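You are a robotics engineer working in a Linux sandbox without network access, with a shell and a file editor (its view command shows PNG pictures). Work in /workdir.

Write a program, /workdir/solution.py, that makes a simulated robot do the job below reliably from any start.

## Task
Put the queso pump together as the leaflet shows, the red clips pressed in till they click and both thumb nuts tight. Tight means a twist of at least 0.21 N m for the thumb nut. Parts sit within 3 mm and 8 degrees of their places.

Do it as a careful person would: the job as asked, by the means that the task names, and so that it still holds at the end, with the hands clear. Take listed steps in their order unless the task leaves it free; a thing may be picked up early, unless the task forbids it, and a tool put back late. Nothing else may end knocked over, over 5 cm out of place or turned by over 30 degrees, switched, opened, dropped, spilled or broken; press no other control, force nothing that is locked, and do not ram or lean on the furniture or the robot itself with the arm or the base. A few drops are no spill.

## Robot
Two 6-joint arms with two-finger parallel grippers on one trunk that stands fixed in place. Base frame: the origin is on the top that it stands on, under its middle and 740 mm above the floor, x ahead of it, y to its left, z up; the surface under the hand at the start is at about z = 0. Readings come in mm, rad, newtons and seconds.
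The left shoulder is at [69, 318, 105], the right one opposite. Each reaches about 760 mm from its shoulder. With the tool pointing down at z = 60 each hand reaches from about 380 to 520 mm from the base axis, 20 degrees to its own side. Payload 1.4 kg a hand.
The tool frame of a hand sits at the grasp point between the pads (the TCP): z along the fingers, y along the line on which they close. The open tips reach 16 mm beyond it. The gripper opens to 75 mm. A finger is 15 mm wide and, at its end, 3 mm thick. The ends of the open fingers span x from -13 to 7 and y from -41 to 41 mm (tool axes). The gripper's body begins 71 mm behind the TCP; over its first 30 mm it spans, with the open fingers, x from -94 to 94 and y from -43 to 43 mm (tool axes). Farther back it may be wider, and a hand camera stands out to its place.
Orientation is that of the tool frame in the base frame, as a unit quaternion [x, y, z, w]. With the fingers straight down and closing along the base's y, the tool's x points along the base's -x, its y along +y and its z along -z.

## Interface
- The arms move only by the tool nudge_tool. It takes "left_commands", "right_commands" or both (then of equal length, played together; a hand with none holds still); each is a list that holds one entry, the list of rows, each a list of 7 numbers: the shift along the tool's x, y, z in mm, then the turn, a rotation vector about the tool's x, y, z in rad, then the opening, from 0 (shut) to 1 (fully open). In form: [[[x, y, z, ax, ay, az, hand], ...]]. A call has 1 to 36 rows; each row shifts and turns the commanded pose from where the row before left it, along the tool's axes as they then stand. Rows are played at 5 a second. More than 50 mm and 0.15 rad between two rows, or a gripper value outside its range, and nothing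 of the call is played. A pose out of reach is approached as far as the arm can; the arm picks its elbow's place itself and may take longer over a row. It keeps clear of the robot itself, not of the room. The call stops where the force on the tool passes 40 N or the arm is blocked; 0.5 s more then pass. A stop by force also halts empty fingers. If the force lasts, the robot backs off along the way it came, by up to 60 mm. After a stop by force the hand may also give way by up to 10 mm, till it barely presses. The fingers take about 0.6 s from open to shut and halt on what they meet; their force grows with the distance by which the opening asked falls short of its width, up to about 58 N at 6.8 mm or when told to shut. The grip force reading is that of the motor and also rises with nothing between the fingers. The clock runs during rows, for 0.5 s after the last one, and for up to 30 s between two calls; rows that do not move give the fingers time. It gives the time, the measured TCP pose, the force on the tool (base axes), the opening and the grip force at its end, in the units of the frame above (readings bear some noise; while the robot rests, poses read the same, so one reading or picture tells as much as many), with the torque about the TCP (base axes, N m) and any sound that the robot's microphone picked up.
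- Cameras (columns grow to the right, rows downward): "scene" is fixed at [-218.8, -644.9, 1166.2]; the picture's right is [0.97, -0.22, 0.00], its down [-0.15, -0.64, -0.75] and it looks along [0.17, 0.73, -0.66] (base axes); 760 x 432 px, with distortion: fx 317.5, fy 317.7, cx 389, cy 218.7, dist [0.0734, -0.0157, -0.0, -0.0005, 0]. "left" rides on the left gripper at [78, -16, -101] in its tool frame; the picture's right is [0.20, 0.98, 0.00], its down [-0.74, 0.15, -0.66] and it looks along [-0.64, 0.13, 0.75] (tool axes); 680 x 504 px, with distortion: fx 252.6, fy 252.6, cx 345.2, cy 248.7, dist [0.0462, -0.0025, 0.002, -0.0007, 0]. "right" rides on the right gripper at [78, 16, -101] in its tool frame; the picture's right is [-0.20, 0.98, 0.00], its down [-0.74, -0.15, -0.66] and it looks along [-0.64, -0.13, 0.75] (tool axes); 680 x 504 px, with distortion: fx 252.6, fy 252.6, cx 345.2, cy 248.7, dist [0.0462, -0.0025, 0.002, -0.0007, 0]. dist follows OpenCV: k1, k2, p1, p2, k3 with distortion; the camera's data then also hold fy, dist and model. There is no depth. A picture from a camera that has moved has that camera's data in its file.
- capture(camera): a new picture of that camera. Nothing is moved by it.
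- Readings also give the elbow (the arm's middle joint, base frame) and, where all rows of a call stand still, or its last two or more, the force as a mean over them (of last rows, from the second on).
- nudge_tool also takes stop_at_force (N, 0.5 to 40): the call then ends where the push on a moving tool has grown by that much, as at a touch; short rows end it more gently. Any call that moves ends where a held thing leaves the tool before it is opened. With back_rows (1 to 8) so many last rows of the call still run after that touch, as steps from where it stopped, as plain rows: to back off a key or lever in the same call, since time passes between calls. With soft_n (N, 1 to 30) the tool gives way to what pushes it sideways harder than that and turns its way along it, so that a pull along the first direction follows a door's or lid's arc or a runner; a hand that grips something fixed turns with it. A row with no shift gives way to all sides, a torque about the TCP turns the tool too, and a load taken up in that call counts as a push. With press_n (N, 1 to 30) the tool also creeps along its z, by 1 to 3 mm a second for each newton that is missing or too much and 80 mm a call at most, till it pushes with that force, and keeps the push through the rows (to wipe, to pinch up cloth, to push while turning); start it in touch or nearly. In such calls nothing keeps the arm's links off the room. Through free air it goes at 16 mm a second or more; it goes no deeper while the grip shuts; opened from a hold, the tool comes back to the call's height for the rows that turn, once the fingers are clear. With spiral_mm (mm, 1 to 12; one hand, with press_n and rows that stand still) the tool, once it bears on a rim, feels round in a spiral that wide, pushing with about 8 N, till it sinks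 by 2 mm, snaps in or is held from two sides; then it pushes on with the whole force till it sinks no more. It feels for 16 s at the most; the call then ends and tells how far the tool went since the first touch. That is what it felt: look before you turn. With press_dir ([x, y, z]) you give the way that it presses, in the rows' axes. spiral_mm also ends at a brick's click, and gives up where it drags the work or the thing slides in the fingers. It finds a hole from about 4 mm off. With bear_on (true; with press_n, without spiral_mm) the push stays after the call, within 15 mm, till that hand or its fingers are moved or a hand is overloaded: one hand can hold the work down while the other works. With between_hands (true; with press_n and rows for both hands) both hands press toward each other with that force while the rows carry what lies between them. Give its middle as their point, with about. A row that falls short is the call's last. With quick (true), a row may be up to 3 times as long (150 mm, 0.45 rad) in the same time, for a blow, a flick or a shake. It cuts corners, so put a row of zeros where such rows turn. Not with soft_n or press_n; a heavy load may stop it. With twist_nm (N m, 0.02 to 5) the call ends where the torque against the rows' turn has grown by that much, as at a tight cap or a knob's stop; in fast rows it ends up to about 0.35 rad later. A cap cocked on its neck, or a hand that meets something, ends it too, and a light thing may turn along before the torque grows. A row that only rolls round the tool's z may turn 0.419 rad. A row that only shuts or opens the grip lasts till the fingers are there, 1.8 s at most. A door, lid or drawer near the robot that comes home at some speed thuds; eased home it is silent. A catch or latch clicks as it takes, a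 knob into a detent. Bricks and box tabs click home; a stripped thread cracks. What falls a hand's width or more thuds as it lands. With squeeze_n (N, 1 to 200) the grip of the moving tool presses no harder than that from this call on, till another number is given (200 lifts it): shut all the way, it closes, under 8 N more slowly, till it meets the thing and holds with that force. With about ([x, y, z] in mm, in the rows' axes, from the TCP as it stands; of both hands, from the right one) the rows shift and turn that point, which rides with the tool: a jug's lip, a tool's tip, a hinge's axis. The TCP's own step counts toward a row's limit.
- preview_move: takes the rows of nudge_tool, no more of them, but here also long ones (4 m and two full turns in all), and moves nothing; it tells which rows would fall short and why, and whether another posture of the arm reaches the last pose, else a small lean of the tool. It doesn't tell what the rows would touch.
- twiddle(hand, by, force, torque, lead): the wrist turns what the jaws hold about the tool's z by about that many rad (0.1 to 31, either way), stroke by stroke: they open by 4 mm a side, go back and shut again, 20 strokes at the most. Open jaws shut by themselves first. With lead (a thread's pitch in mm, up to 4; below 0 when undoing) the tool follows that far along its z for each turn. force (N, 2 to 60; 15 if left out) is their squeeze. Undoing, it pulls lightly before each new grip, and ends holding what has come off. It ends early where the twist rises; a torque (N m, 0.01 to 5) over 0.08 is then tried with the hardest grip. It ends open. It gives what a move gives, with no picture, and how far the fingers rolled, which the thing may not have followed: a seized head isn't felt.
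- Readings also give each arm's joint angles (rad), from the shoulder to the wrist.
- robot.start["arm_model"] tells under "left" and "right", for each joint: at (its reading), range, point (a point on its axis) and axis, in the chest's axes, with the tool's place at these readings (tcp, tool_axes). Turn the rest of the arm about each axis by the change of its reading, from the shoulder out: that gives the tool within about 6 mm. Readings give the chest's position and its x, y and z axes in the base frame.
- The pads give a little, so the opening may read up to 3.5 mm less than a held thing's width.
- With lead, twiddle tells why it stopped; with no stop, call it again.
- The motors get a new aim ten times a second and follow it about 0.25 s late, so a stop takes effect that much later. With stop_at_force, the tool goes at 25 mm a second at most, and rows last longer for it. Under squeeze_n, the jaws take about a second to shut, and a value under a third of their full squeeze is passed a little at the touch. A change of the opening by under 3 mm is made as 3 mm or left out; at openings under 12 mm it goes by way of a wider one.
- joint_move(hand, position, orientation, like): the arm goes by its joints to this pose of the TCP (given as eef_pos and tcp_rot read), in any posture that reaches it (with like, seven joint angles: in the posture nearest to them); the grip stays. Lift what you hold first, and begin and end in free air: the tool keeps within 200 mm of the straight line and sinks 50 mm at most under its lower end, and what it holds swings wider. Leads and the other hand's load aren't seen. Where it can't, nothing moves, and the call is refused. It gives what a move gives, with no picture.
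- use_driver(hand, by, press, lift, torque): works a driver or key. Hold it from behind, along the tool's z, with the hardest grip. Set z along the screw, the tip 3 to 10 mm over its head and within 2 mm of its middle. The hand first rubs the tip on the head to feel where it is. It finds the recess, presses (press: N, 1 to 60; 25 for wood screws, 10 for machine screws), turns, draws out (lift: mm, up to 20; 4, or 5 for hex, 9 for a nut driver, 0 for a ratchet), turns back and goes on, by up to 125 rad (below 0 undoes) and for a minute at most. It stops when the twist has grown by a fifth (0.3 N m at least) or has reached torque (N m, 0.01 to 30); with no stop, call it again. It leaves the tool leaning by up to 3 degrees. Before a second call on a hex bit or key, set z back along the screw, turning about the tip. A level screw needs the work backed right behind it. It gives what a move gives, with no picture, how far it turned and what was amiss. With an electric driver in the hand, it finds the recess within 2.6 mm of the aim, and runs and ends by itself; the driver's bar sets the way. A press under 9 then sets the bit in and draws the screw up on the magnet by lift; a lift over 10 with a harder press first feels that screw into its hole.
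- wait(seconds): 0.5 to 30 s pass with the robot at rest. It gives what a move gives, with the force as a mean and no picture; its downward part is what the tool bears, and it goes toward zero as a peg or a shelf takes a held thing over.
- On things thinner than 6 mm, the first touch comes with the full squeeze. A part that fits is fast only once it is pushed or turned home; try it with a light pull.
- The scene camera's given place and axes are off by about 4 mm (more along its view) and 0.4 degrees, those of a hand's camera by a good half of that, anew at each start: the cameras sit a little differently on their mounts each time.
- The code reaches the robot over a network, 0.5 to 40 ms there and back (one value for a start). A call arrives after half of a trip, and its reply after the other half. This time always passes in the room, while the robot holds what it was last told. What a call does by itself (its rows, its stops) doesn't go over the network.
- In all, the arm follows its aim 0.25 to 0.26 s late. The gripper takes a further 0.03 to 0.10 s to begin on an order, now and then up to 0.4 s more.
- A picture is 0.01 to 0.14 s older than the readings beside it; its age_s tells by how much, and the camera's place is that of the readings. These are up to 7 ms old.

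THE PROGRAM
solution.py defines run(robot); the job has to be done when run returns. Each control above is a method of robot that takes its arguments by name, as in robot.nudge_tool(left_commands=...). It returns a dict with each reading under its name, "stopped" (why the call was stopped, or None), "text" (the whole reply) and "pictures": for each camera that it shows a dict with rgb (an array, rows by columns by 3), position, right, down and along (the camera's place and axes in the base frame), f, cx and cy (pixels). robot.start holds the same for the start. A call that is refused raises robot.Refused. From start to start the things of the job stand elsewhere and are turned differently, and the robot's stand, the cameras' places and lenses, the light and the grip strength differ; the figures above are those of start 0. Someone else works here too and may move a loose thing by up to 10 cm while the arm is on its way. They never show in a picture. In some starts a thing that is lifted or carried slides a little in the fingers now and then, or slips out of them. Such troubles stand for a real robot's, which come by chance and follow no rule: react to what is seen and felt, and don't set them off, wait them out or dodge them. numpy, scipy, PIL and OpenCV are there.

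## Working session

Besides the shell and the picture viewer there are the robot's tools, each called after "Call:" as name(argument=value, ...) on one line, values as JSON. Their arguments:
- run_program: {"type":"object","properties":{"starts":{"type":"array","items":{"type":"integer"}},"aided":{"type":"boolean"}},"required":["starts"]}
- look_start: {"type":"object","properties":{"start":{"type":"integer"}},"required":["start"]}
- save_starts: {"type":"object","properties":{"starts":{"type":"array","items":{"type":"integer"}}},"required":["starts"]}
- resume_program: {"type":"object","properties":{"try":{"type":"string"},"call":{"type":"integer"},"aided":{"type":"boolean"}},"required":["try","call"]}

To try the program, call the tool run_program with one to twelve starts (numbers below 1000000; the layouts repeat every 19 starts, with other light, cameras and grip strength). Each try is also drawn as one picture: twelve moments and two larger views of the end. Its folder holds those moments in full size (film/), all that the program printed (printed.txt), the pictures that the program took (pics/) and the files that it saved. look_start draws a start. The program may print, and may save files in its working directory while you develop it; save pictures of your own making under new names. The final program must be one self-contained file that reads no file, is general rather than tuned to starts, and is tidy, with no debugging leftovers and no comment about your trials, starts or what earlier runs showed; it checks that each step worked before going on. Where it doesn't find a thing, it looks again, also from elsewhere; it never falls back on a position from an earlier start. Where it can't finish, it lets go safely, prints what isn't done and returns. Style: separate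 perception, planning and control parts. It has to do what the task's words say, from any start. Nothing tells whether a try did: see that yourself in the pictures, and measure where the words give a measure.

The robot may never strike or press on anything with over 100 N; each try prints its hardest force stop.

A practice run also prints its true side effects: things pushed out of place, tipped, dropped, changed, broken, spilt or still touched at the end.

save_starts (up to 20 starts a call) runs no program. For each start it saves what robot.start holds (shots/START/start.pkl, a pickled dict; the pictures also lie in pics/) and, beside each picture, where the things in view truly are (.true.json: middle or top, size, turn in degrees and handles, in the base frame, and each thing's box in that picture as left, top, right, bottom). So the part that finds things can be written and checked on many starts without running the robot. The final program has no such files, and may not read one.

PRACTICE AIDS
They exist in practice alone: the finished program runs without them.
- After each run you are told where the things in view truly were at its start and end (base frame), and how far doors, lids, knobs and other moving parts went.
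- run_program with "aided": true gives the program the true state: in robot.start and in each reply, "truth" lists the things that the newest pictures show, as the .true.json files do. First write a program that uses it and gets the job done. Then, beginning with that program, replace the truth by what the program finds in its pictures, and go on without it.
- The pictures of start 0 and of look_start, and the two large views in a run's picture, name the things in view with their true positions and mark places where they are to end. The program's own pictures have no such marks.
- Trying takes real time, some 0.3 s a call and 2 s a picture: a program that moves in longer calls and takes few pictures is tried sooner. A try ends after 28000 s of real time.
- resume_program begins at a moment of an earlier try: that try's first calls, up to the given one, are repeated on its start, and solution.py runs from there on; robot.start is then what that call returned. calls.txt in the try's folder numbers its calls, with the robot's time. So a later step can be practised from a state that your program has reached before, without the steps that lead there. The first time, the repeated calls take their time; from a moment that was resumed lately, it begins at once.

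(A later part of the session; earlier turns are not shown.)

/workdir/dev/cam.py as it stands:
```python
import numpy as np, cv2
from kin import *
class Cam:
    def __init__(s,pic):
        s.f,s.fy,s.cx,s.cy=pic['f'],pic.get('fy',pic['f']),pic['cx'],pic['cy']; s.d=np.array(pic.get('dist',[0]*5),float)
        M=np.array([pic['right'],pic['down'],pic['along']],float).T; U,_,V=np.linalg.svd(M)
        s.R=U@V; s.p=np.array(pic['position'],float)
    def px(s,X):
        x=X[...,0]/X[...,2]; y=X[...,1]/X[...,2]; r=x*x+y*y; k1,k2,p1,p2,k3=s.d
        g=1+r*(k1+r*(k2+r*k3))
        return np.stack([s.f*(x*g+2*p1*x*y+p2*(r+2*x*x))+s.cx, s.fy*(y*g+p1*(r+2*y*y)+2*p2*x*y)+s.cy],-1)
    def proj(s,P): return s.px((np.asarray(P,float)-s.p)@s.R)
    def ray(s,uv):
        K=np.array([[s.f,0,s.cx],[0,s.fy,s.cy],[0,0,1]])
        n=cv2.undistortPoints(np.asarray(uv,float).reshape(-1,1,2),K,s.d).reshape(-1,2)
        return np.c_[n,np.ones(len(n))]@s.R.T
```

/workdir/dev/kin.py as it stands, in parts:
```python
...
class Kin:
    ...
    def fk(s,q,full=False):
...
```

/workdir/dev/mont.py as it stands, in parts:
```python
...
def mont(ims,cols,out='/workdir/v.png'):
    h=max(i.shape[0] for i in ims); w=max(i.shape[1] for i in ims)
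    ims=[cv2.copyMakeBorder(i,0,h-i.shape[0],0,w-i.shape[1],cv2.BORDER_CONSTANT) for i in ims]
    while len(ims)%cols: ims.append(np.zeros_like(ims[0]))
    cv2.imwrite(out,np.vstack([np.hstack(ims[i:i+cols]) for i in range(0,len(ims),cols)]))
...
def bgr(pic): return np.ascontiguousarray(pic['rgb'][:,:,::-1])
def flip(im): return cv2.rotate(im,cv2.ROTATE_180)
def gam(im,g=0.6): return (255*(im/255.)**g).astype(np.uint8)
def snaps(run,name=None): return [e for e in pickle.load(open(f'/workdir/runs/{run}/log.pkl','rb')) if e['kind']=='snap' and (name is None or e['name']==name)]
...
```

```bash
cd /workdir; cat dev/ba.py; cat dev/ba1.py; cat dev/cal2.py
```

```text
"""development: multi-view fit of parametric edge models"""
import sys; sys.path.insert(0,'/workdir/dev')
from mont import *; from cam import *
from scipy.optimize import least_squares
from scipy.ndimage import map_coordinates
np.set_printoptions(precision=2,suppress=True,linewidth=170)
def seg(a,b,n):
    a=np.array(a,float);b=np.array(b,float); t=(np.arange(n)+1)/(n+1)
    return a+t[:,None]*(b-a), np.tile((b-a)/np.linalg.norm(b-a),(n,1))
def arc(c,r,a0,a1,n):
    t=np.radians(a0+(a1-a0)*(np.arange(n)+.5)/n)
    return np.array(c,float)+r*np.c_[np.cos(t),np.sin(t),0*t], np.c_[-np.sin(t),np.cos(t),0*t]
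def limbs(c,r,z0,z1,n,eye):
    d=np.array(eye[:2])-c; L=np.linalg.norm(d); a=np.arctan2(d[1],d[0]); b=np.arccos(min(1,r/L)); out=[]
    for s in (1,-1):
        q=np.array(c)+r*np.array([np.cos(a+s*b),np.sin(a+s*b)]); out.append(seg([*q,z0],[*q,z1],n))
    return out
def cat(L): return np.vstack([l[0] for l in L]),np.vstack([l[1] for l in L])
def visible(P,eye,solid,T=np.r_[0.8:10:0.6,10:130:1.5]):
    d=eye-P; d/=np.linalg.norm(d,axis=1)[:,None]
    Q=P[:,None]+T[None,:,None]*d[:,None]
    return ~solid(Q[...,0],Q[...,1],Q[...,2]).any(1)
def search(img,uv,n,rng,minc=4):
    t=np.arange(-rng-1,rng+1.01,.5); tg=np.c_[-n[:,1],n[:,0]]
    pr=0
    for k in (-1,0,1):
        Q=uv[:,None]+t[None,:,None]*n[:,None]+k*tg[:,None]
        pr=pr+cv2.remap(img,Q[...,0].astype('f4'),Q[...,1].astype('f4'),cv2.INTER_CUBIC)/3
    g=np.linalg.norm(pr[:,2:]-pr[:,:-2],axis=2)/1.73; tt=t[1:-1]
    pk=(g[:,1:-1]>=g[:,:-2])&(g[:,1:-1]>=g[:,2:])&(g[:,1:-1]>minc)
    sc=np.where(pk,g[:,1:-1]**.5*np.exp(-.5*(tt[1:-1]/(rng*.6))**2),0); i=sc.argmax(1)+1; k=np.arange(len(uv))
    a,b,c=g[k,i-1],g[k,i],g[k,i+1]
    return tt[i]+.25*(a-c)/np.minimum(a-2*b+c,-1e-6), sc.max(1)>0, b
def hand_mask(side='left'):
    m=np.zeros((504,680),np.uint8)
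    for poly in ([(276,220),(290,240),(294,360),(440,372),(409,205),(416,196),(565,320),(568,340),(535,440),(500,504),(190,504),(145,390),(160,350)],):
        poly=np.array(poly)
        if side=='left': poly=np.c_[684-poly[:,0],poly[:,1]-2]
        cv2.fillPoly(m,[poly.astype(np.int32)],1)
    return cv2.dilate(m,np.ones((7,7),np.uint8))
class View:
    def __init__(s,pic,R,p,side='left'):
        s.c=Cam(pic); s.img=pic['rgb'].astype('f4'); s.R=R; s.p=p; s.pic=pic; s.mask=hand_mask(side)  # camera pose in model frame
    def pose(s,x): return rot(x[:3])@s.R, s.p+x[3:6]
def fit(views,model,solid,P,fixed=(),rngs=(6,4,3,2,2),prior=None,minc=4):
    for it,rng in enumerate(rngs):
        names=[n for n in P if n not in fixed] if it>0 else []
        for v in views:
            X,T=model(P,v.p); vis=visible(X,v.p,lambda a,b,c:solid(P,a,b,c))&(((X-v.p)@v.R)[:,2]>20)
            uv=v.c.px((X-v.p)@v.R); t=v.c.px((X+.1*T-v.p)@v.R)-uv; t/=np.linalg.norm(t,axis=1)[:,None]+1e-9; n=np.c_[-t[:,1],t[:,0]]
            vis&=(uv[:,0]>5)&(uv[:,0]<674)&(uv[:,1]>5)&(uv[:,1]<498)
            ii=np.clip(uv,0,[679,503]).astype(int); vis&=v.mask[ii[:,1],ii[:,0]]==0
            d,ok,g=search(v.img,uv,n,rng,minc); v.vis=vis; v.sel=vis&ok; v.n=n[v.sel]; v.uv=(uv+d[:,None]*n)[v.sel]; v.w=np.minimum(1,g[v.sel]/12)
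        def rv(v,x,D):
            R,p=v.pose(x); X,_=model(D,p); r=((v.c.px((X[v.sel]-p)@R)-v.uv)*v.n).sum(1)*v.w
            return r if prior is None else np.r_[r,prior(v,R,p)]
        x=np.r_[np.zeros(6*len(views)),[P[n] for n in names]]; nv=6*len(views); x0=x.copy()
        for k in range(6):
            D={**P,**dict(zip(names,x[nv:]))}; H=np.diag(np.r_[np.tile([30]*3+[1e-3]*3,len(views)),[.02]*len(names)]); g=np.zeros(len(x)); rs=[]
            for i,v in enumerate(views):
                xi=x[6*i:6*i+6]; r=rv(v,xi,D); Jm=np.zeros((len(r),len(x)))
                for j in range(6):
                    e=np.zeros(6); e[j]=1e-5 if j<3 else 1e-3; Jm[:,6*i+j]=(rv(v,xi+e,D)-r)/e[j]
                for j,n in enumerate(names): Jm[:,nv+j]=(rv(v,xi,{**D,n:D[n]+1e-3})-r)/1e-3
                w=1/(1+(r/(rng*.2))**2); H+=Jm.T@(Jm*w[:,None]); g+=Jm.T@(w*r); rs.append(r)
            x-=np.linalg.solve(H,g)
        P.update(dict(zip(names,x[nv:])))
        for i,v in enumerate(views): v.R,v.p=v.pose(x[6*i:6*i+6])
    sd=np.sqrt(np.diag(np.linalg.inv(H)))[nv:]*.3
    print('mad',[round(float(np.median(np.abs(r))),2) for r in rs]); print(', '.join(f'{n}={P[n]:.2f}'+(f'(+-{e:.1f})' if e>.15 else '') for n,e in zip(names,sd)))
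def overlay(v,model,P,f=3,pad=8,size=None):
    X,_=model(P,v.p); uv=v.c.px((X-v.p)@v.R)[v.vis]
    x0,y0=np.maximum(uv.min(0)-pad,0).astype(int); x1,y1=(uv.max(0)+pad).astype(int)
    im=gam(bgr(v.pic),.65)[y0:y1,x0:x1]
    if size: f=size/max(im.shape[:2])
    im=up(im,f)
    for a,b in (uv-[x0,y0]+.5)*f-.5: cv2.circle(im,(int(a*16),int(b*16)),16,(0,255,0),-1,cv2.LINE_AA,4)
    return flip(im)
from ba import *
P={'uk0': -95.2, 'uk1': -66.3, 'Wk': 64.3, 'ht': 73.0, 'vc0': 32.8, 'vc1': 48.9, 'Ro': 58.3, 'us0': -87.3, 'us1': -74.2, 'vs0': 23.9, 'vs1': 57.9, 'hl': 56.5, 'hb': 39, 'hs': 88.6, 'sh': 4.8, 'up': 0, 'vp': 75.1, 'hp': 97.4, 'ub0': -97.6, 'ub1': 72.8, 'lw': 36.6, 'l0': 9.4, 'l1': 24.2,'Rc':32.8,'Ri':48.9,'rp':8,'rs':3,'hst':116,'Wb':86,'hf':38,'st':3.5,'ush':0,'ul':-97.8}
def model(P,eye):
    globals().update(P); L=[]
    for s in (1,-1):
        top=[(0,Ro),(uk1,Ro),(uk1,Wk),(uk0,Wk),(uk0,vc1),(us0,vc1),(us0,vs1),(us1,vs1),(us1,Ri),(0,Ri)]
        for (a,b),n in zip(zip(top,top[1:]),(20,2,10,5,3,3,5,3,20)): L.append(seg([a[0],s*a[1],ht],[b[0],s*b[1],ht],n))
        top=[(uk0,0),(uk0,vc0),(us0,vc0),(us0,vs0),(us1,vs0),(us1,vc0),(uk1,vc0),(uk1,0)]
        for (a,b),n in zip(zip(top,top[1:]),(10,3,3,5,3,3,10)): L.append(seg([a[0],s*a[1],ht],[b[0],s*b[1],ht],n))
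        L.append(seg([uk1,s*Rc,hl],[0,s*Rc,hl],20)); L.append(seg([uk0,s*vc0,hl],[uk0,s*vc1,hl],5))
        L.append(seg([uk1,s*Ri,hl],[0,s*Ri,hl],8)); L.append(seg([uk1,s*Rc,hf],[0,s*Rc,hf],8))
        L.append(arc([up,s*vp,hp],rp,0,360,20)); L+=limbs([up,s*vp],rp,hb+10,hp,10,eye); L+=limbs([up,s*vp],rs,hp+4,hst,4,eye); L.append(arc([up,s*vp,hst],rs-.5,0,360,8))
        L.append(seg([ub0,s*Wb,hb-1.5],[ub1,s*Wb,hb-1.5],20)); L.append(seg([ul,s*lw,l0],[ul,s*lw,l1],4))
        L.append(seg([uk0,s*Wk,hb],[uk0,s*Wk,ht],6)); L.append(seg([uk1,s*Wk,hb],[uk1,s*Wk,ht],6)); L.append(seg([uk1,s*Wk,hb],[uk0,s*Wk,hb],6)); L.append(seg([uk1,s*Ro,hb],[0,s*Ro,hb],8))
        for t in (1,-1): L.append(seg([ush+t*sh,s*sh,hf+3],[ush+t*sh,s*sh,hs-3],8))
        L.append(seg([ush-sh,s*sh,hf],[ush+sh,s*sh,hf],3)); L.append(seg([ush+s*sh,-sh,hf],[ush+s*sh,sh,hf],3))
        L.append(seg([ush-st,s*st,hs],[ush+st,s*st,hs],3)); L.append(seg([ush+s*st,-st,hs],[ush+s*st,st,hs],3))
    L+=[arc([0,0,ht],Ro,-90,90,40),arc([0,0,ht],Ri,-90,90,40),arc([0,0,hl],Rc,-90,90,30),arc([0,0,hl],Ri,-90,90,15),seg([ub1,-Wb,hb-1.5],[ub1,Wb,hb-1.5],20),seg([ul,-lw,l0],[ul,lw,l0],12),seg([ul,-lw,l1],[ul,lw,l1],12),seg([uk0,-Wk,hb],[uk0,Wk,hb],12)]
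    return cat(L)
def solid(P,u,v,z):
    globals().update(P); v=np.abs(v); r=np.where(u>0,np.hypot(u,v),v); e=.3
    h=np.where((u>ub0+1.5)&(u<ub1-1.5)&(v<Wb-1.5),min(hb,hf),-50.)
    h=np.where((u>uk0+e)&(r<Ro-e)&(r>Rc+e),np.where(r>Ri+e,ht,hl),h)
    blk=(u>uk0+e)&(u<uk1-e)&(v<Wk-e); cut=((v>vc0-e)&(v<vc1+e))|((u>us0-e)&(u<us1+e)&(v>vs0-e)&(v<vs1+e))
    h=np.where(blk,np.where(cut,hl,ht),h); d=np.hypot(u-up,v-vp)
    h=np.where(d<rp-e,np.where(d<rs-e,hst,hp),h); h=np.where(np.maximum(abs(u),v)<sh-e,hs-1.5,h)
    return z<h-.1
if __name__=='__main__':
    S=snaps('004_start11','house'); V=[]
    for e in S:
        c=Cam(e['pic']); best=None
        # coarse start: same tool-frame correction idea, chosen by edge support
        g=cv2.cvtColor(e['pic']['rgb'],cv2.COLOR_RGB2GRAY).astype('f4'); gx=cv2.GaussianBlur(cv2.Sobel(g,-1,1,0),(0,0),1.5); gy=cv2.GaussianBlur(cv2.Sobel(g,-1,0,1),(0,0),1.5)
        p0=c.p-[337.4,350,12]; X,T=model(P,p0); m=visible(X,p0,lambda a,b,c:solid(P,a,b,c))&(abs(X[:,2]-73)<1); X=X[m];T=T[m]
        R=Rz(np.radians(2.8))@c.R; uv=c.px((X-p0)@R); t=c.px((X+.1*T-p0)@R)-uv; t/=np.linalg.norm(t,axis=1)[:,None]
        for dx in range(-30,31):
            for dy in range(-30,31):
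                i=np.clip(uv+[dx,dy],0,[679,503]).astype(int); sc=np.minimum(abs(gx[i[:,1],i[:,0]]*-t[:,1]+gy[i[:,1],i[:,0]]*t[:,0]),60).sum()
                if best is None or sc>best[0]: best=(sc,dx,dy)
        m=uv.mean(0); a,b=c.ray([m,m+best[1:]]); a/=np.linalg.norm(a); b/=np.linalg.norm(b)
        V.append(View(e['pic'],rot(np.cross(b,a))@R,p0))
    fit(V,model,solid,P,fixed=list(P),rngs=(8,8,6,4))
    fit(V,model,solid,P,fixed=('Wb','ht'),rngs=(4,4,3,2,2))
    for v in V: print(np.degrees(rotvec(v.R@v.c.R.T)),v.p+[337.4,350,12]-v.c.p)
    from mont import up
    import ba; ba.up=up
    mont([overlay(V[i],model,P,size=640) for i in (0,2,3,5,6,8)],3)
from cam import *; import pickle,sys
from scipy.optimize import least_squares
np.set_printoptions(precision=2,suppress=True,linewidth=170)
D=pickle.load(open('cal11.pkl','rb')); D.pop(12)
st=pickle.load(open('../shots/11/start.pkl','rb')); k=Kin(st['arm_model']['left'],np.array([0,0,105.]))
for d in D:
    d['qm']=k.ik(d['p'],d['R'],d['q'])[0]; d['qc']=k.ik(d['cp'],d['cR'],d['q'])[0]
    p,R=k.fk(d['q']); d['fe']=np.r_[p-d['p'],np.degrees(rotvec(R@d['R'].T))]
    d['mp']=R.T@(d['cp0']-p); d['mR']=R.T@d['cR0']
print('fk-read',np.mean([d['fe'] for d in D],0),np.std([d['fe'] for d in D],0))
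mp=np.mean([d['mp'] for d in D],0); print(mp,np.std([d['mp'] for d in D],0)); mR=Rot.from_matrix([d['mR'] for d in D]).mean().as_matrix(); print(mR.T.round(4).tolist())
def grav(q):
    p,R,P,A=k.fk(q,True)
    pts=[(1,(P[1]+P[2])/2,1.47),(2,(P[2]+P[3])/2,.98),(3,(P[3]+P[4])/2,.47),(4,P[5],.4),(5,p-R[:,2]*100,.7)]
    return np.array([sum(np.cross(c-P[i],[0,0,-9.81e-3*m])@A[i] for j,c,m in pts if j>=i) for i in range(6)])
for d in D: d['g']=grav(d['q']); d['qq']=k.ik(d['cp0']-d['cR0']@mR.T@mp,d['cR0']@mR.T,d['q'])[0]
for d in D:
    p,R,P,A=k.fk(d['q'],True); Jp=np.cross(A,p-P).T
    d['qq']=d['q']+np.linalg.solve(Jp.T@Jp/.1**2+np.eye(6)/.0006**2,Jp.T@(d['p']-p)/.1**2); d['qm']=d['qq']
    p,R=k.fk(d['qq']); print((d['cp0']-p-R@mp).round(2),R.T@(d['cp0']-p-R@mp),np.degrees(rotvec(d['cR0']@(R@mR).T)),d['q']) if len(sys.argv)>1 else 0
print('grav',np.mean([d['g'] for d in D],0),np.std([d['g'] for d in D],0))
def res(x,use,raw=False):
    out=[]
    for d in D:
        q=d['qq']; dq=x[:6].copy()
        if 'g' in use: dq+=x[15:21]*d['g']
        if 'b' in use: dq+=x[21:27]*np.clip((d['qc']-d['qm'])/.01,-1,1)
        if 's' in use: dq+=x[27:33]*(q-k.q0)
        if 'G' in use: dq+=x[33:39]*np.tanh(d['g']/.05)
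        p,R,P,A=k.fk(q+dq,True); u=lambda v:v/np.linalg.norm(v)
        if 'l' in use: p=p+x[42]*u(P[2]-P[1])+x[43]*u(P[3]-P[2])+x[44]*u(P[4]-P[3])+x[45]*A[1]
        pass; cp=p+R@(mp+x[6:9]); cR=R@mR@rot(x[9:12])
        H=Rz(x[14]); h=np.array([337.4+x[12],350+x[13],12+x[39]])
        if 't' in use: H=rot([x[40],x[41],0])@H
        Rp=H.T@cR; pp=H.T@(cp-h); c=np.array([-30,0,70.])
        e=np.r_[Rp@d['tR'].T@(c-d['tp'])+pp-c,np.degrees(rotvec(Rp@d['tR'].T))]
        out.append(e if raw else e/[.3,.3,.3,.1,.1,.1])
    if raw: return np.array(out)
    return np.r_[np.ravel(out),x[:6]/.1,x[6:9]/3,x[9:12]/.006,x[12:14]/15,x[14]/.05,x[15:39]/.05,x[39]/15,x[40:42]/.02,x[42:]/3]
for use in ('','b','gb','gbt','gbl','gbG'):
    x=gn(lambda x:res(x,use),np.zeros(48),3)
    print(use,'rms',res(x,use,True).std(0),'\n  off',np.degrees(x[:6]),'mount',x[6:9],np.degrees(x[9:12]),'h',x[12:14],np.degrees(x[14]),'\n  g',np.degrees(x[15:21]),'b',np.degrees(x[21:27]),'s',x[27:33]*100,'G',np.degrees(x[33:39]),'z',x[39],np.degrees(x[40:42]),x[42:])
```

View /workdir/start0/pics/000_scene.png

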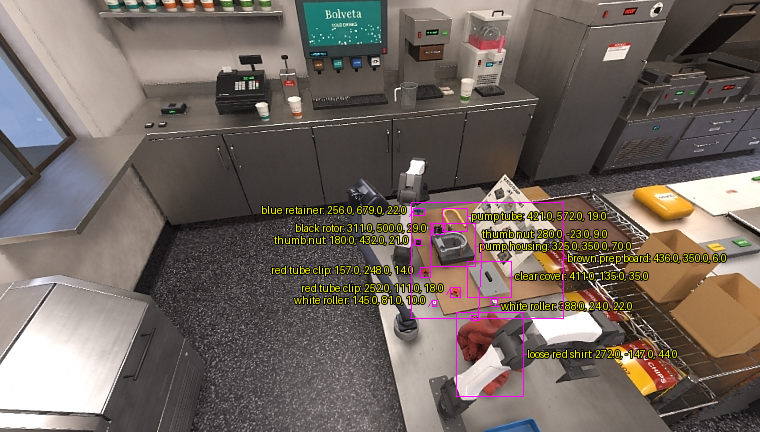

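```bash
cd /workdir/dev; cat ba3.py; cat > /tmp/a.py <<'E'
import sys; sys.path.insert(0,'/workdir/dev')
from mont import *
S=snaps('005_start11')
print([(i,e['name']) for i,e in enumerate(S)])
pick=lambda n,k=0:[e for e in S if e['name']==n][k]
mont([flip(bgr(pick(n,k)['pic'])) for n,k in (('house',0),('house',8),('rotor',0),('cover',0),('clip',0),('nut',0))],3)
E
python3 /tmp/a.py
```

```text
from ba import *
import ba
st=pickle.load(open('../shots/11/start.pkl','rb')); k=Kin(st['arm_model']['left'],np.array([0,0,105.]))
x,mp,mR=pickle.load(open('x11.pkl','rb'))
def grav(q):
    p,R,P,A=k.fk(q,True)
    pts=[(1,(P[1]+P[2])/2,1.47),(2,(P[2]+P[3])/2,.98),(3,(P[3]+P[4])/2,.47),(4,P[5],.4),(5,p-R[:,2]*100,.7)]
    return np.array([sum(np.cross(c-P[i],[0,0,-9.81e-3*m])@A[i] for j,c,m in pts if j>=i) for i in range(6)])
def campose(e):
    q=e['q']; qc=k.ik(e['cp'],e['cR'],q)[0]
    p,R=k.fk(q+x[:6]+x[15:21]*grav(q)+x[21:27]*np.clip((qc-q)/.01,-1,1))
    return R@mR@rot(x[9:12]),p+R@(mp+x[6:9])
class NS:
    def __init__(s,P): s.__dict__=P
def cyl(c,r,z0,z1,eye,n=28,bottom=True): return [arc([*c,z1],r,0,360,n),*([arc([*c,z0],r,0,360,n)] if bottom else []),*limbs(np.array(c),r,z0,z1,5,eye)]
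def poly(pts,z,n): return [seg([*a,z],[*b,z],n) for a,b in zip(pts,pts[1:]+pts[:1])]
def sq(a,z,n=4): return poly([(a,a),(-a,a),(-a,-a),(a,-a)],z,n)
def incyl(u,v,z,c,r,z0,z1): return (np.hypot(u-c[0],v-c[1])<r-.25)&(z>z0+.05)&(z<z1-.05)
C4=[(1,1),(1,-1),(-1,1),(-1,-1)]
def m_ring(P,eye): P=NS(P); return cat(cyl([0,0],P.R,0,P.h,eye,40)+[arc([0,0,P.h],P.r,0,360,20)])
def s_ring(P,u,v,z): P=NS(P); return incyl(u,v,z,(0,0),P.R,0,P.h)
def m_rotor(P,eye):
    P=NS(P); L=cyl([0,0],P.R,0,P.hd,eye,50)+cyl([0,0],P.Rh,P.hd,P.hh,eye)+sq(P.s,P.hh)
    for a,b in C4: L+=[arc([a*P.a,b*P.a,P.hp],P.rt,0,360,8),*limbs(np.array([a*P.a,b*P.a]),P.rp,P.hd,P.hp-3,8,eye)]
    return cat(L)
def s_rotor(P,u,v,z): P=NS(P); return incyl(u,v,z,(0,0),P.R,0,P.hd)|incyl(u,v,z,(0,0),P.Rh,0,P.hh)|incyl(abs(u),abs(v),z,(P.a,P.a),P.rp,0,P.hp-1)
def m_ret(P,eye):
    P=NS(P); L=cyl([0,0],P.Rh,0,P.hh,eye,bottom=False)+sq(P.s,P.hh)
    for a,b in C4:
        L+=cyl([a*P.a,b*P.a],P.Re,0,P.he,eye,18)+[arc([a*P.a,b*P.a,P.he],P.re,0,360,10)]
        d=np.array([a,b,0])/2**.5; n=np.array([-b,a,0])/2**.5
        for s in (1,-1): L.append(seg(d*10+s*n*P.w+[0,0,P.he],d*16+s*n*P.w+[0,0,P.he],2))
    return cat(L)
def s_ret(P,u,v,z): P=NS(P); return incyl(u,v,z,(0,0),P.Rh,0,P.hh)|incyl(abs(u),abs(v),z,(P.a,P.a),P.Re,0,P.he)|((abs(abs(u)-abs(v))<P.w*1.3)&(abs(u)<P.a)&(z>0)&(z<P.he-.1))
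def m_nut(P,eye): P=NS(P); return cat(cyl([0,0],P.R,P.hc,P.h,eye,40)+cyl([0,0],P.Rc,0,P.hc,eye)+[arc([0,0,P.h],P.r,0,360,14)])
def s_nut(P,u,v,z): P=NS(P); return incyl(u,v,z,(0,0),P.R,P.hc,P.h)|incyl(u,v,z,(0,0),P.Rc,0,P.h)
def m_clip(P,eye):
    P=NS(P); o=[(P.W,P.h),(P.W,P.c),(P.W-P.c2,0),(P.w,0),(P.w,P.n)]; o=o+[(-a,b) for a,b in o[::-1]]; L=[]
    for (a,b),n in zip(zip(o,o[1:]+o[:1]),(12,1,2,6,6,6,2,1,12,12)):
        for s in (1,-1): L.append(seg([a[0],s*P.t,a[1]],[b[0],s*P.t,b[1]],n))
        L.append(seg([a[0],-P.t,a[1]],[a[0],P.t,a[1]],4))
    return cat(L)
def s_clip(P,u,v,z): P=NS(P); return (abs(u)<P.W-.2)&(abs(v)<P.t-.2)&(z>1)&(z<P.h-.2)&((abs(u)>P.w+.2)|(z>P.n+.2))
def m_cover(P,eye):
    P=NS(P); L=poly([(P.u0,P.W),(P.u0,-P.W),(P.u1,-P.W),(P.u1,P.W)],P.h,25)+poly([(P.u0,P.W),(P.u0,-P.W),(P.u1,-P.W),(P.u1,P.W)],P.h0,15)
    hp=[(P.uh+P.t,P.l),(P.uh-P.t,P.l),(P.uh-P.t,-P.l),(P.uh+P.t,-P.l)]; L+=poly(hp,P.hh,8)+poly(hp,P.h,8)+[seg([*a,P.h],[*a,P.hh],5) for a in hp]
    for s in (1,-1): L+=[arc([0,s*P.vh,P.h],P.r,0,360,12),seg([P.us,s*P.Ro,P.h0],[0,s*P.Ro,P.h0],10),seg([P.us,s*P.Ri,P.h0],[0,s*P.Ri,P.h0],10),seg([P.us,s*P.Ro,0],[P.us,s*P.Ro,P.h0],4)]
    return cat(L+[seg([P.us,-P.Ro,0],[P.us,P.Ro,0],15)])
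def s_cover(P,u,v,z): P=NS(P); return ((abs(u-P.uh)<P.t-.2)&(abs(v)<P.l-.2)&(z>P.h)&(z<P.hh-.2))|((u>P.u0+.3)&(u<P.u1-.3)&(abs(v)<P.W-.3)&(z>P.h0-3)&(z<P.h0-1))
def go(name,idx,m,s,P,R0,t0,fixed=(),flat=True,rngs=(3,3,2,2,2),sr=11,minc=4):
    S=snaps('005_start11',name); V=[]
    for i in idx:
        e=S[i]; cR,cp=campose(e); best=None; c=Cam(e['pic'])
        g=e['pic']['rgb'].astype('f4'); gx=cv2.GaussianBlur(cv2.Sobel(g,-1,1,0),(0,0),.8); gy=cv2.GaussianBlur(cv2.Sobel(g,-1,0,1),(0,0),.8)
        for Rh in R0:
          R=Rh.T@cR; p=Rh.T@(cp-t0); X,T=m(P,p); vis=visible(X,p,lambda a,b,c:s(P,a,b,c)); X=X[vis];T=T[vis]
          for dx in np.arange(-sr,sr+.1,1)-10:
            for dy in np.arange(-sr,sr+.1,1):
                pp=p-Rh.T@[dx,dy,0]; uv=c.px((X-pp)@R); t=c.px((X+.1*T-pp)@R)-uv; t/=np.linalg.norm(t,axis=1)[:,None]; j=np.clip(uv+.5,0,[679,503]).astype(int)
                sc=np.minimum(np.linalg.norm(gx[j[:,1],j[:,0]]*-t[:,1:]+gy[j[:,1],j[:,0]]*t[:,:1],axis=1),150).mean()
                if best is None or sc>best[0]: best=(sc,pp,R,dx,dy)
        v=View(e['pic'],best[2],best[1]); v.p0=best[1]; v.R0=best[2]; V.append(v); print(np.array(best[3:]),end=' ')
    pr=(lambda v,R,p: np.r_[(p[2]-v.p0[2])/1.,np.degrees(rotvec(R@v.R0.T))/[.3,.3,20]]*.3) if flat else None
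    print(name); fit(V,m,s,P,fixed,rngs=rngs,prior=pr,minc=minc); return [overlay(v,m,P,size=330 if name!='cover' else 660) for v in V[:2]]
if __name__=='__main__':
    I=[np.eye(3)]; ims=[]
    ims+=go('bush',(0,1,2),m_ring,s_ring,dict(R=17,r=8,h=7),I,[233,473,12])
    ims+=go('roller',(0,1,2,3,4),m_ring,s_ring,dict(R=9,r=3.5,h=20),I,[260,673,12])
    ims+=go('rotor',(0,1,2,3),m_rotor,s_rotor,dict(R=29,hd=4,Rh=10,hh=18,s=5.5,a=15,hp=34,rt=2,rp=2.8),I,[311,500,12])
    ims+=go('nut',(0,1,2,3,4),m_nut,s_nut,dict(R=15,hc=5,h=18,Rc=8,r=3.3),I,[304,107,12])
    ims+=go('clip2',(0,1,2,3,4),m_clip,s_clip,dict(W=16,h=33,c=2,c2=2,w=8,n=15,t=6),[Rz(np.pi/2)],[226,135,12])
    Rs=[Rz(a)@Ry(-np.radians(28))@Rz(b) for a in (-.15,0,.15) for b in np.radians(np.arange(0,90,10))]
    ims+=go('ret',(0,1,2,3,4),m_ret,s_ret,dict(Rh=10.5,hh=20,s=5.5,a=15,Re=7,he=5,re=3.5,w=3.5),Rs,[166,570,12],fixed=('hh',),flat=False,sr=7)
    mont(ims,6)
[(0, 'house'), (1, 'house'), (2, 'house'), (3, 'house'), (4, 'house'), (5, 'house'), (6, 'house'), (7, 'house'), (8, 'house'), (9, 'house'), (10, 'house'), (11, 'house'), (12, 'house'), (13, 'house'), (14, 'house'), (15, 'house'), (16, 'house'), (17, 'house'), (18, 'house'), (19, 'house'), (20, 'house'), (21, 'house'), (22, 'bush'), (23, 'bush'), (24, 'bush'), (25, 'bush'), (26, 'rotor'), (27, 'rotor'), (28, 'rotor'), (29, 'rotor'), (30, 'roller'), (31, 'roller'), (32, 'roller'), (33, 'roller'), (34, 'roller'), (35, 'ret'), (36, 'ret'), (37, 'ret'), (38, 'ret'), (39, 'ret'), (40, 'tube'), (41, 'cover'), (42, 'cover'), (43, 'cover'), (44, 'cover'), (45, 'cover'), (46, 'clip'), (47, 'clip'), (48, 'clip'), (49, 'clip2'), (50, 'clip2'), (51, 'clip2'), (52, 'clip2'), (53, 'clip2'), (54, 'nut'), (55, 'nut'), (56, 'nut'), (57, 'nut'), (58, 'nut'), (59, 'finger'),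 (60, 'finger'), (61, 'finger'), (62, 'finger'), (63, 'finger'), (64, 'finger'), (65, 'other'), (66, 'other'), (67, 'other')]
```

View /workdir/v.png

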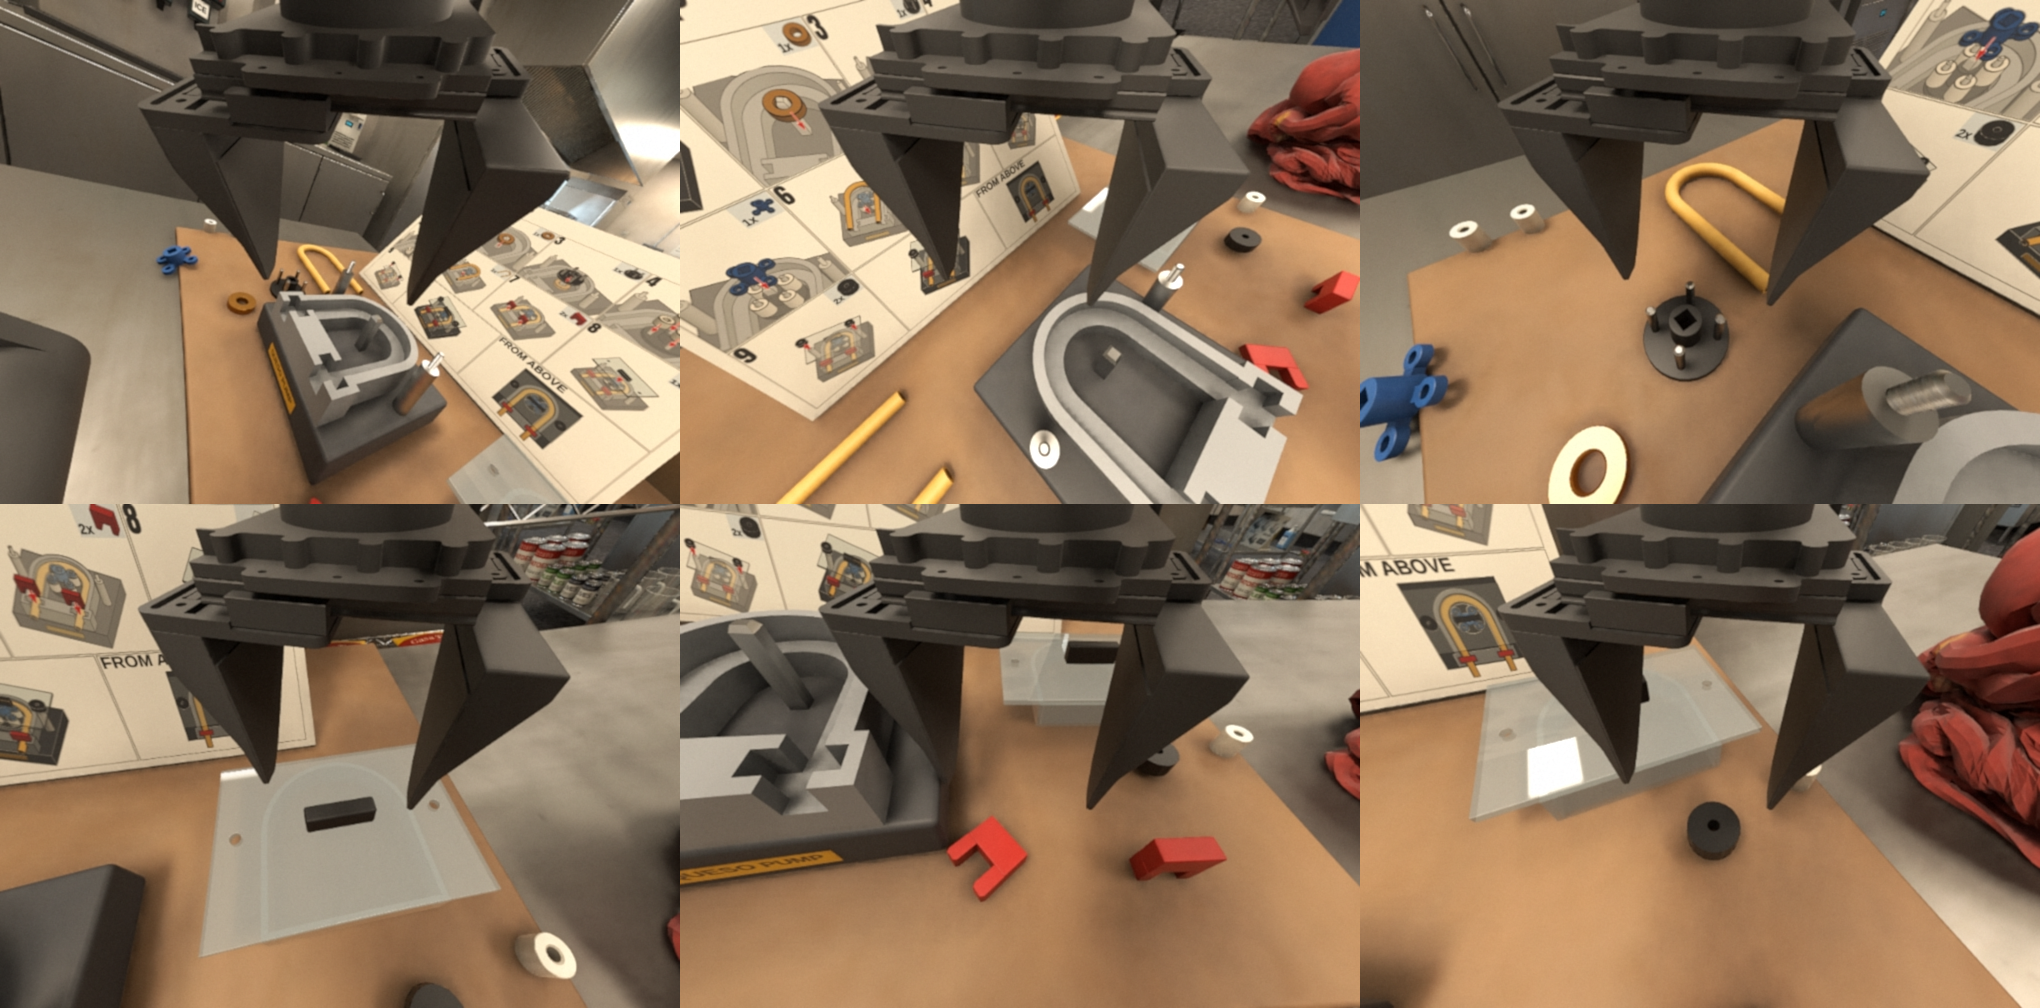

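```bash
cd /workdir/dev; cat > /tmp/a.py <<'E'
import sys; sys.path.insert(0,'/workdir/dev')
from kin import *; import pickle
np.set_printoptions(precision=2,suppress=True,linewidth=170)
st=pickle.load(open('../shots/11/start.pkl','rb'))
print(st.keys()); print({k:(v if k!='rgb' else 0) for k,v in st['pictures']['left'].items()})
for side in ('left','right'):
    PP=[]
    for s in range(19):
        st=pickle.load(open(f'../shots/{s}/start.pkl','rb')); k=Kin(st['arm_model'][side],np.array(st['chest position']))
        p,R,P,A=k.fk(np.array([0,0,np.pi/2,0,np.pi/2,0]),True); PP.append(np.vstack([P,p,A,R.T]))
    print(side); print(np.c_[np.mean(PP,0),np.std(PP,0)]); print(k.lim.T)
for s in range(19):
    st=pickle.load(open(f'../shots/{s}/start.pkl','rb')); print(s,st['chest position'],st['left_eef_pos'],st['right_eef_pos'],st['left_joint angles'][0],st['right_joint angles'][0])
E
python3 /tmp/a.py; python3 - <<'E'
import sys; sys.path.insert(0,'/workdir/dev')
from mont import *
S=snaps('005_start11')
mont([gam(flip(bgr(S[i]['pic'])),.6) for i in (59,61,63,65,66,67)],3)
E
```

```text
dict_keys(['stopped', 'text', 'time', 'left_eef_pos', 'left_tcp_rot', 'left_wrist_force', 'left_torque', 'left_gripper_width', 'left_gripper_force', 'left_joint angles', 'left_elbow', 'right_eef_pos', 'right_tcp_rot', 'right_wrist_force', 'right_torque', 'right_gripper_width', 'right_gripper_force', 'right_joint angles', 'right_elbow', 'chest position', 'chest axes', 'pictures', 'arm_model'])
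{'position': array([321.2, 279.7, 215.1]), 'right': array([-0.2 ,  0.98, -0.01]), 'down': array([0.74, 0.16, 0.65]), 'along': array([ 0.64,  0.12, -0.76]), 'f': 252.6, 'cx': 345.2, 'cy': 248.7, 'fy': 252.6, 'dist': array([ 0.05, -0.  ,  0.  , -0.  ,  0.  ]), 'model': 'radial', 'age_s': 0.109, 'rgb': 0}
left
[[ 59.97 300.01  64.11   0.1    0.11   0.11]
 [ 79.98 299.99 105.01   0.11   0.11   0.11]
 [ 79.96 299.97 369.04   0.1    0.1    0.12]
 [324.97 299.98 429.03   0.1    0.11   0.11]
 [398.98 300.   468.52   0.11   0.1    0.12]
 [434.27 300.01 429.02   0.1    0.11   0.12]
 [565.27 300.01 385.01   0.1    0.11   0.11]
 [  0.     0.    -1.     0.     0.     0.  ]
 [  0.     1.     0.     0.     0.     0.  ]
 [  0.     1.    -0.     0.     0.     0.  ]
 [  0.     1.     0.     0.     0.     0.  ]
 [  0.     0.     1.     0.     0.     0.  ]
 [ -1.     0.     0.     0.     0.     0.  ]
 [ -0.    -0.    -1.     0.     0.     0.  ]
 [  0.     1.    -0.     0.     0.     0.  ]
 [  1.    -0.    -0.     0.     0.     0.  ]]
[[-2.58 -1.54  0.03 -1.54  0.03 -2.06]
 [ 3.02  2.06  3.05  1.54  3.11  2.06]]
right
[[  59.97 -299.99   64.11    0.1     0.11    0.11]
 [  79.97 -299.96  105.01    0.1     0.11    0.11]
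 [  79.95 -299.96  369.03    0.09    0.12    0.11]
 [ 324.96 -299.96  429.05    0.1     0.12    0.11]
 [ 398.97 -300.    468.55    0.1     0.1     0.11]
 [ 434.27 -300.    429.04    0.1     0.11    0.12]
 [ 565.27 -299.99  385.05    0.12    0.1     0.11]
 [   0.      0.      1.      0.      0.      0.  ]
 [  -0.      1.      0.      0.      0.      0.  ]
 [  -0.      1.      0.      0.      0.      0.  ]
 [  -0.      1.      0.      0.      0.      0.  ]
 [   0.     -0.     -1.      0.      0.      0.  ]
 [   1.     -0.      0.      0.      0.      0.  ]
 [   0.      0.     -1.      0.      0.      0.  ]
 [   0.      1.      0.      0.      0.      0.  ]
 [   1.     -0.      0.      0.      0.      0.  ]]
[[-2.58 -1.54  0.03 -1.54  0.03 -2.06]
 [ 3.02  2.06  3.05  1.54  3.11  2.06]]
0 [0.0, -0.1, 105.1] [189.7, 623.9, 122.4] [398.6, -295.0, 121.6] -1.082 0.009
1 [-0.2, 0.0, 104.9] [399.1, 295.1, 115.7] [397.8, -294.8, 121.0] 0.009 0.009
2 [0.0, -0.0, 105.1] [398.0, 294.3, 124.3] [394.2, -295.7, 127.5] 0.009 0.007
3 [0.0, -0.2, 105.0] [161.2, 538.0, 127.2] [398.0, -294.1, 123.4] -1.026 0.01
4 [0.0, -0.0, 104.9] [188.7, 630.6, 113.3] [398.2, -294.9, 121.7] -1.086 0.009
5 [-0.0, 0.1, 105.1] [397.6, 294.9, 114.2] [399.0, -294.6, 120.4] 0.007 0.009
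6 [-0.0, 0.2, 104.8] [398.1, 294.3, 117.3] [398.2, -294.5, 121.4] 0.009 0.009
7 [-0.3, 0.1, 105.1] [397.7, 294.5, 127.0] [396.5, -295.1, 126.9] 0.009 0.009
8 [0.1, 0.0, 105.2] [189.2, 624.8, 124.6] [397.3, -294.8, 122.6] -1.084 0.009
9 [-0.1, 0.0, 105.1] [397.8, 294.6, 116.8] [397.5, -295.6, 121.2] 0.009 0.007
10 [0.1, 0.1, 104.9] [397.3, 294.4, 110.4] [399.6, -294.5, 122.1] 0.009 0.009
11 [0.0, 0.0, 104.9] [398.7, 293.9, 114.6] [401.1, -294.9, 121.1] 0.009 0.009
12 [0.0, 0.1, 104.9] [396.6, 295.1, 115.6] [398.7, -295.7, 120.7] 0.007 0.007
13 [0.0, 0.0, 105.1] [191.4, 628.1, 109.9] [396.7, -294.8, 128.8] -1.082 0.009
14 [0.1, -0.0, 104.8] [190.8, 628.1, 110.8] [399.8, -295.4, 120.4] -1.082 0.007
15 [-0.2, 0.0, 105.0] [84.0, 643.6, 112.3] [398.4, -294.8, 120.8] -1.37 0.009
16 [-0.1, -0.1, 105.1] [397.4, 295.4, 121.9] [399.1, -295.2, 120.0] 0.009 0.009
17 [0.0, -0.2, 105.1] [396.9, 295.0, 116.1] [398.2, -295.1, 121.4] 0.009 0.009
18 [-0.0, 0.2, 105.0] [191.7, 628.4, 109.6] [398.8, -294.4, 121.7] -1.082 0.007
```

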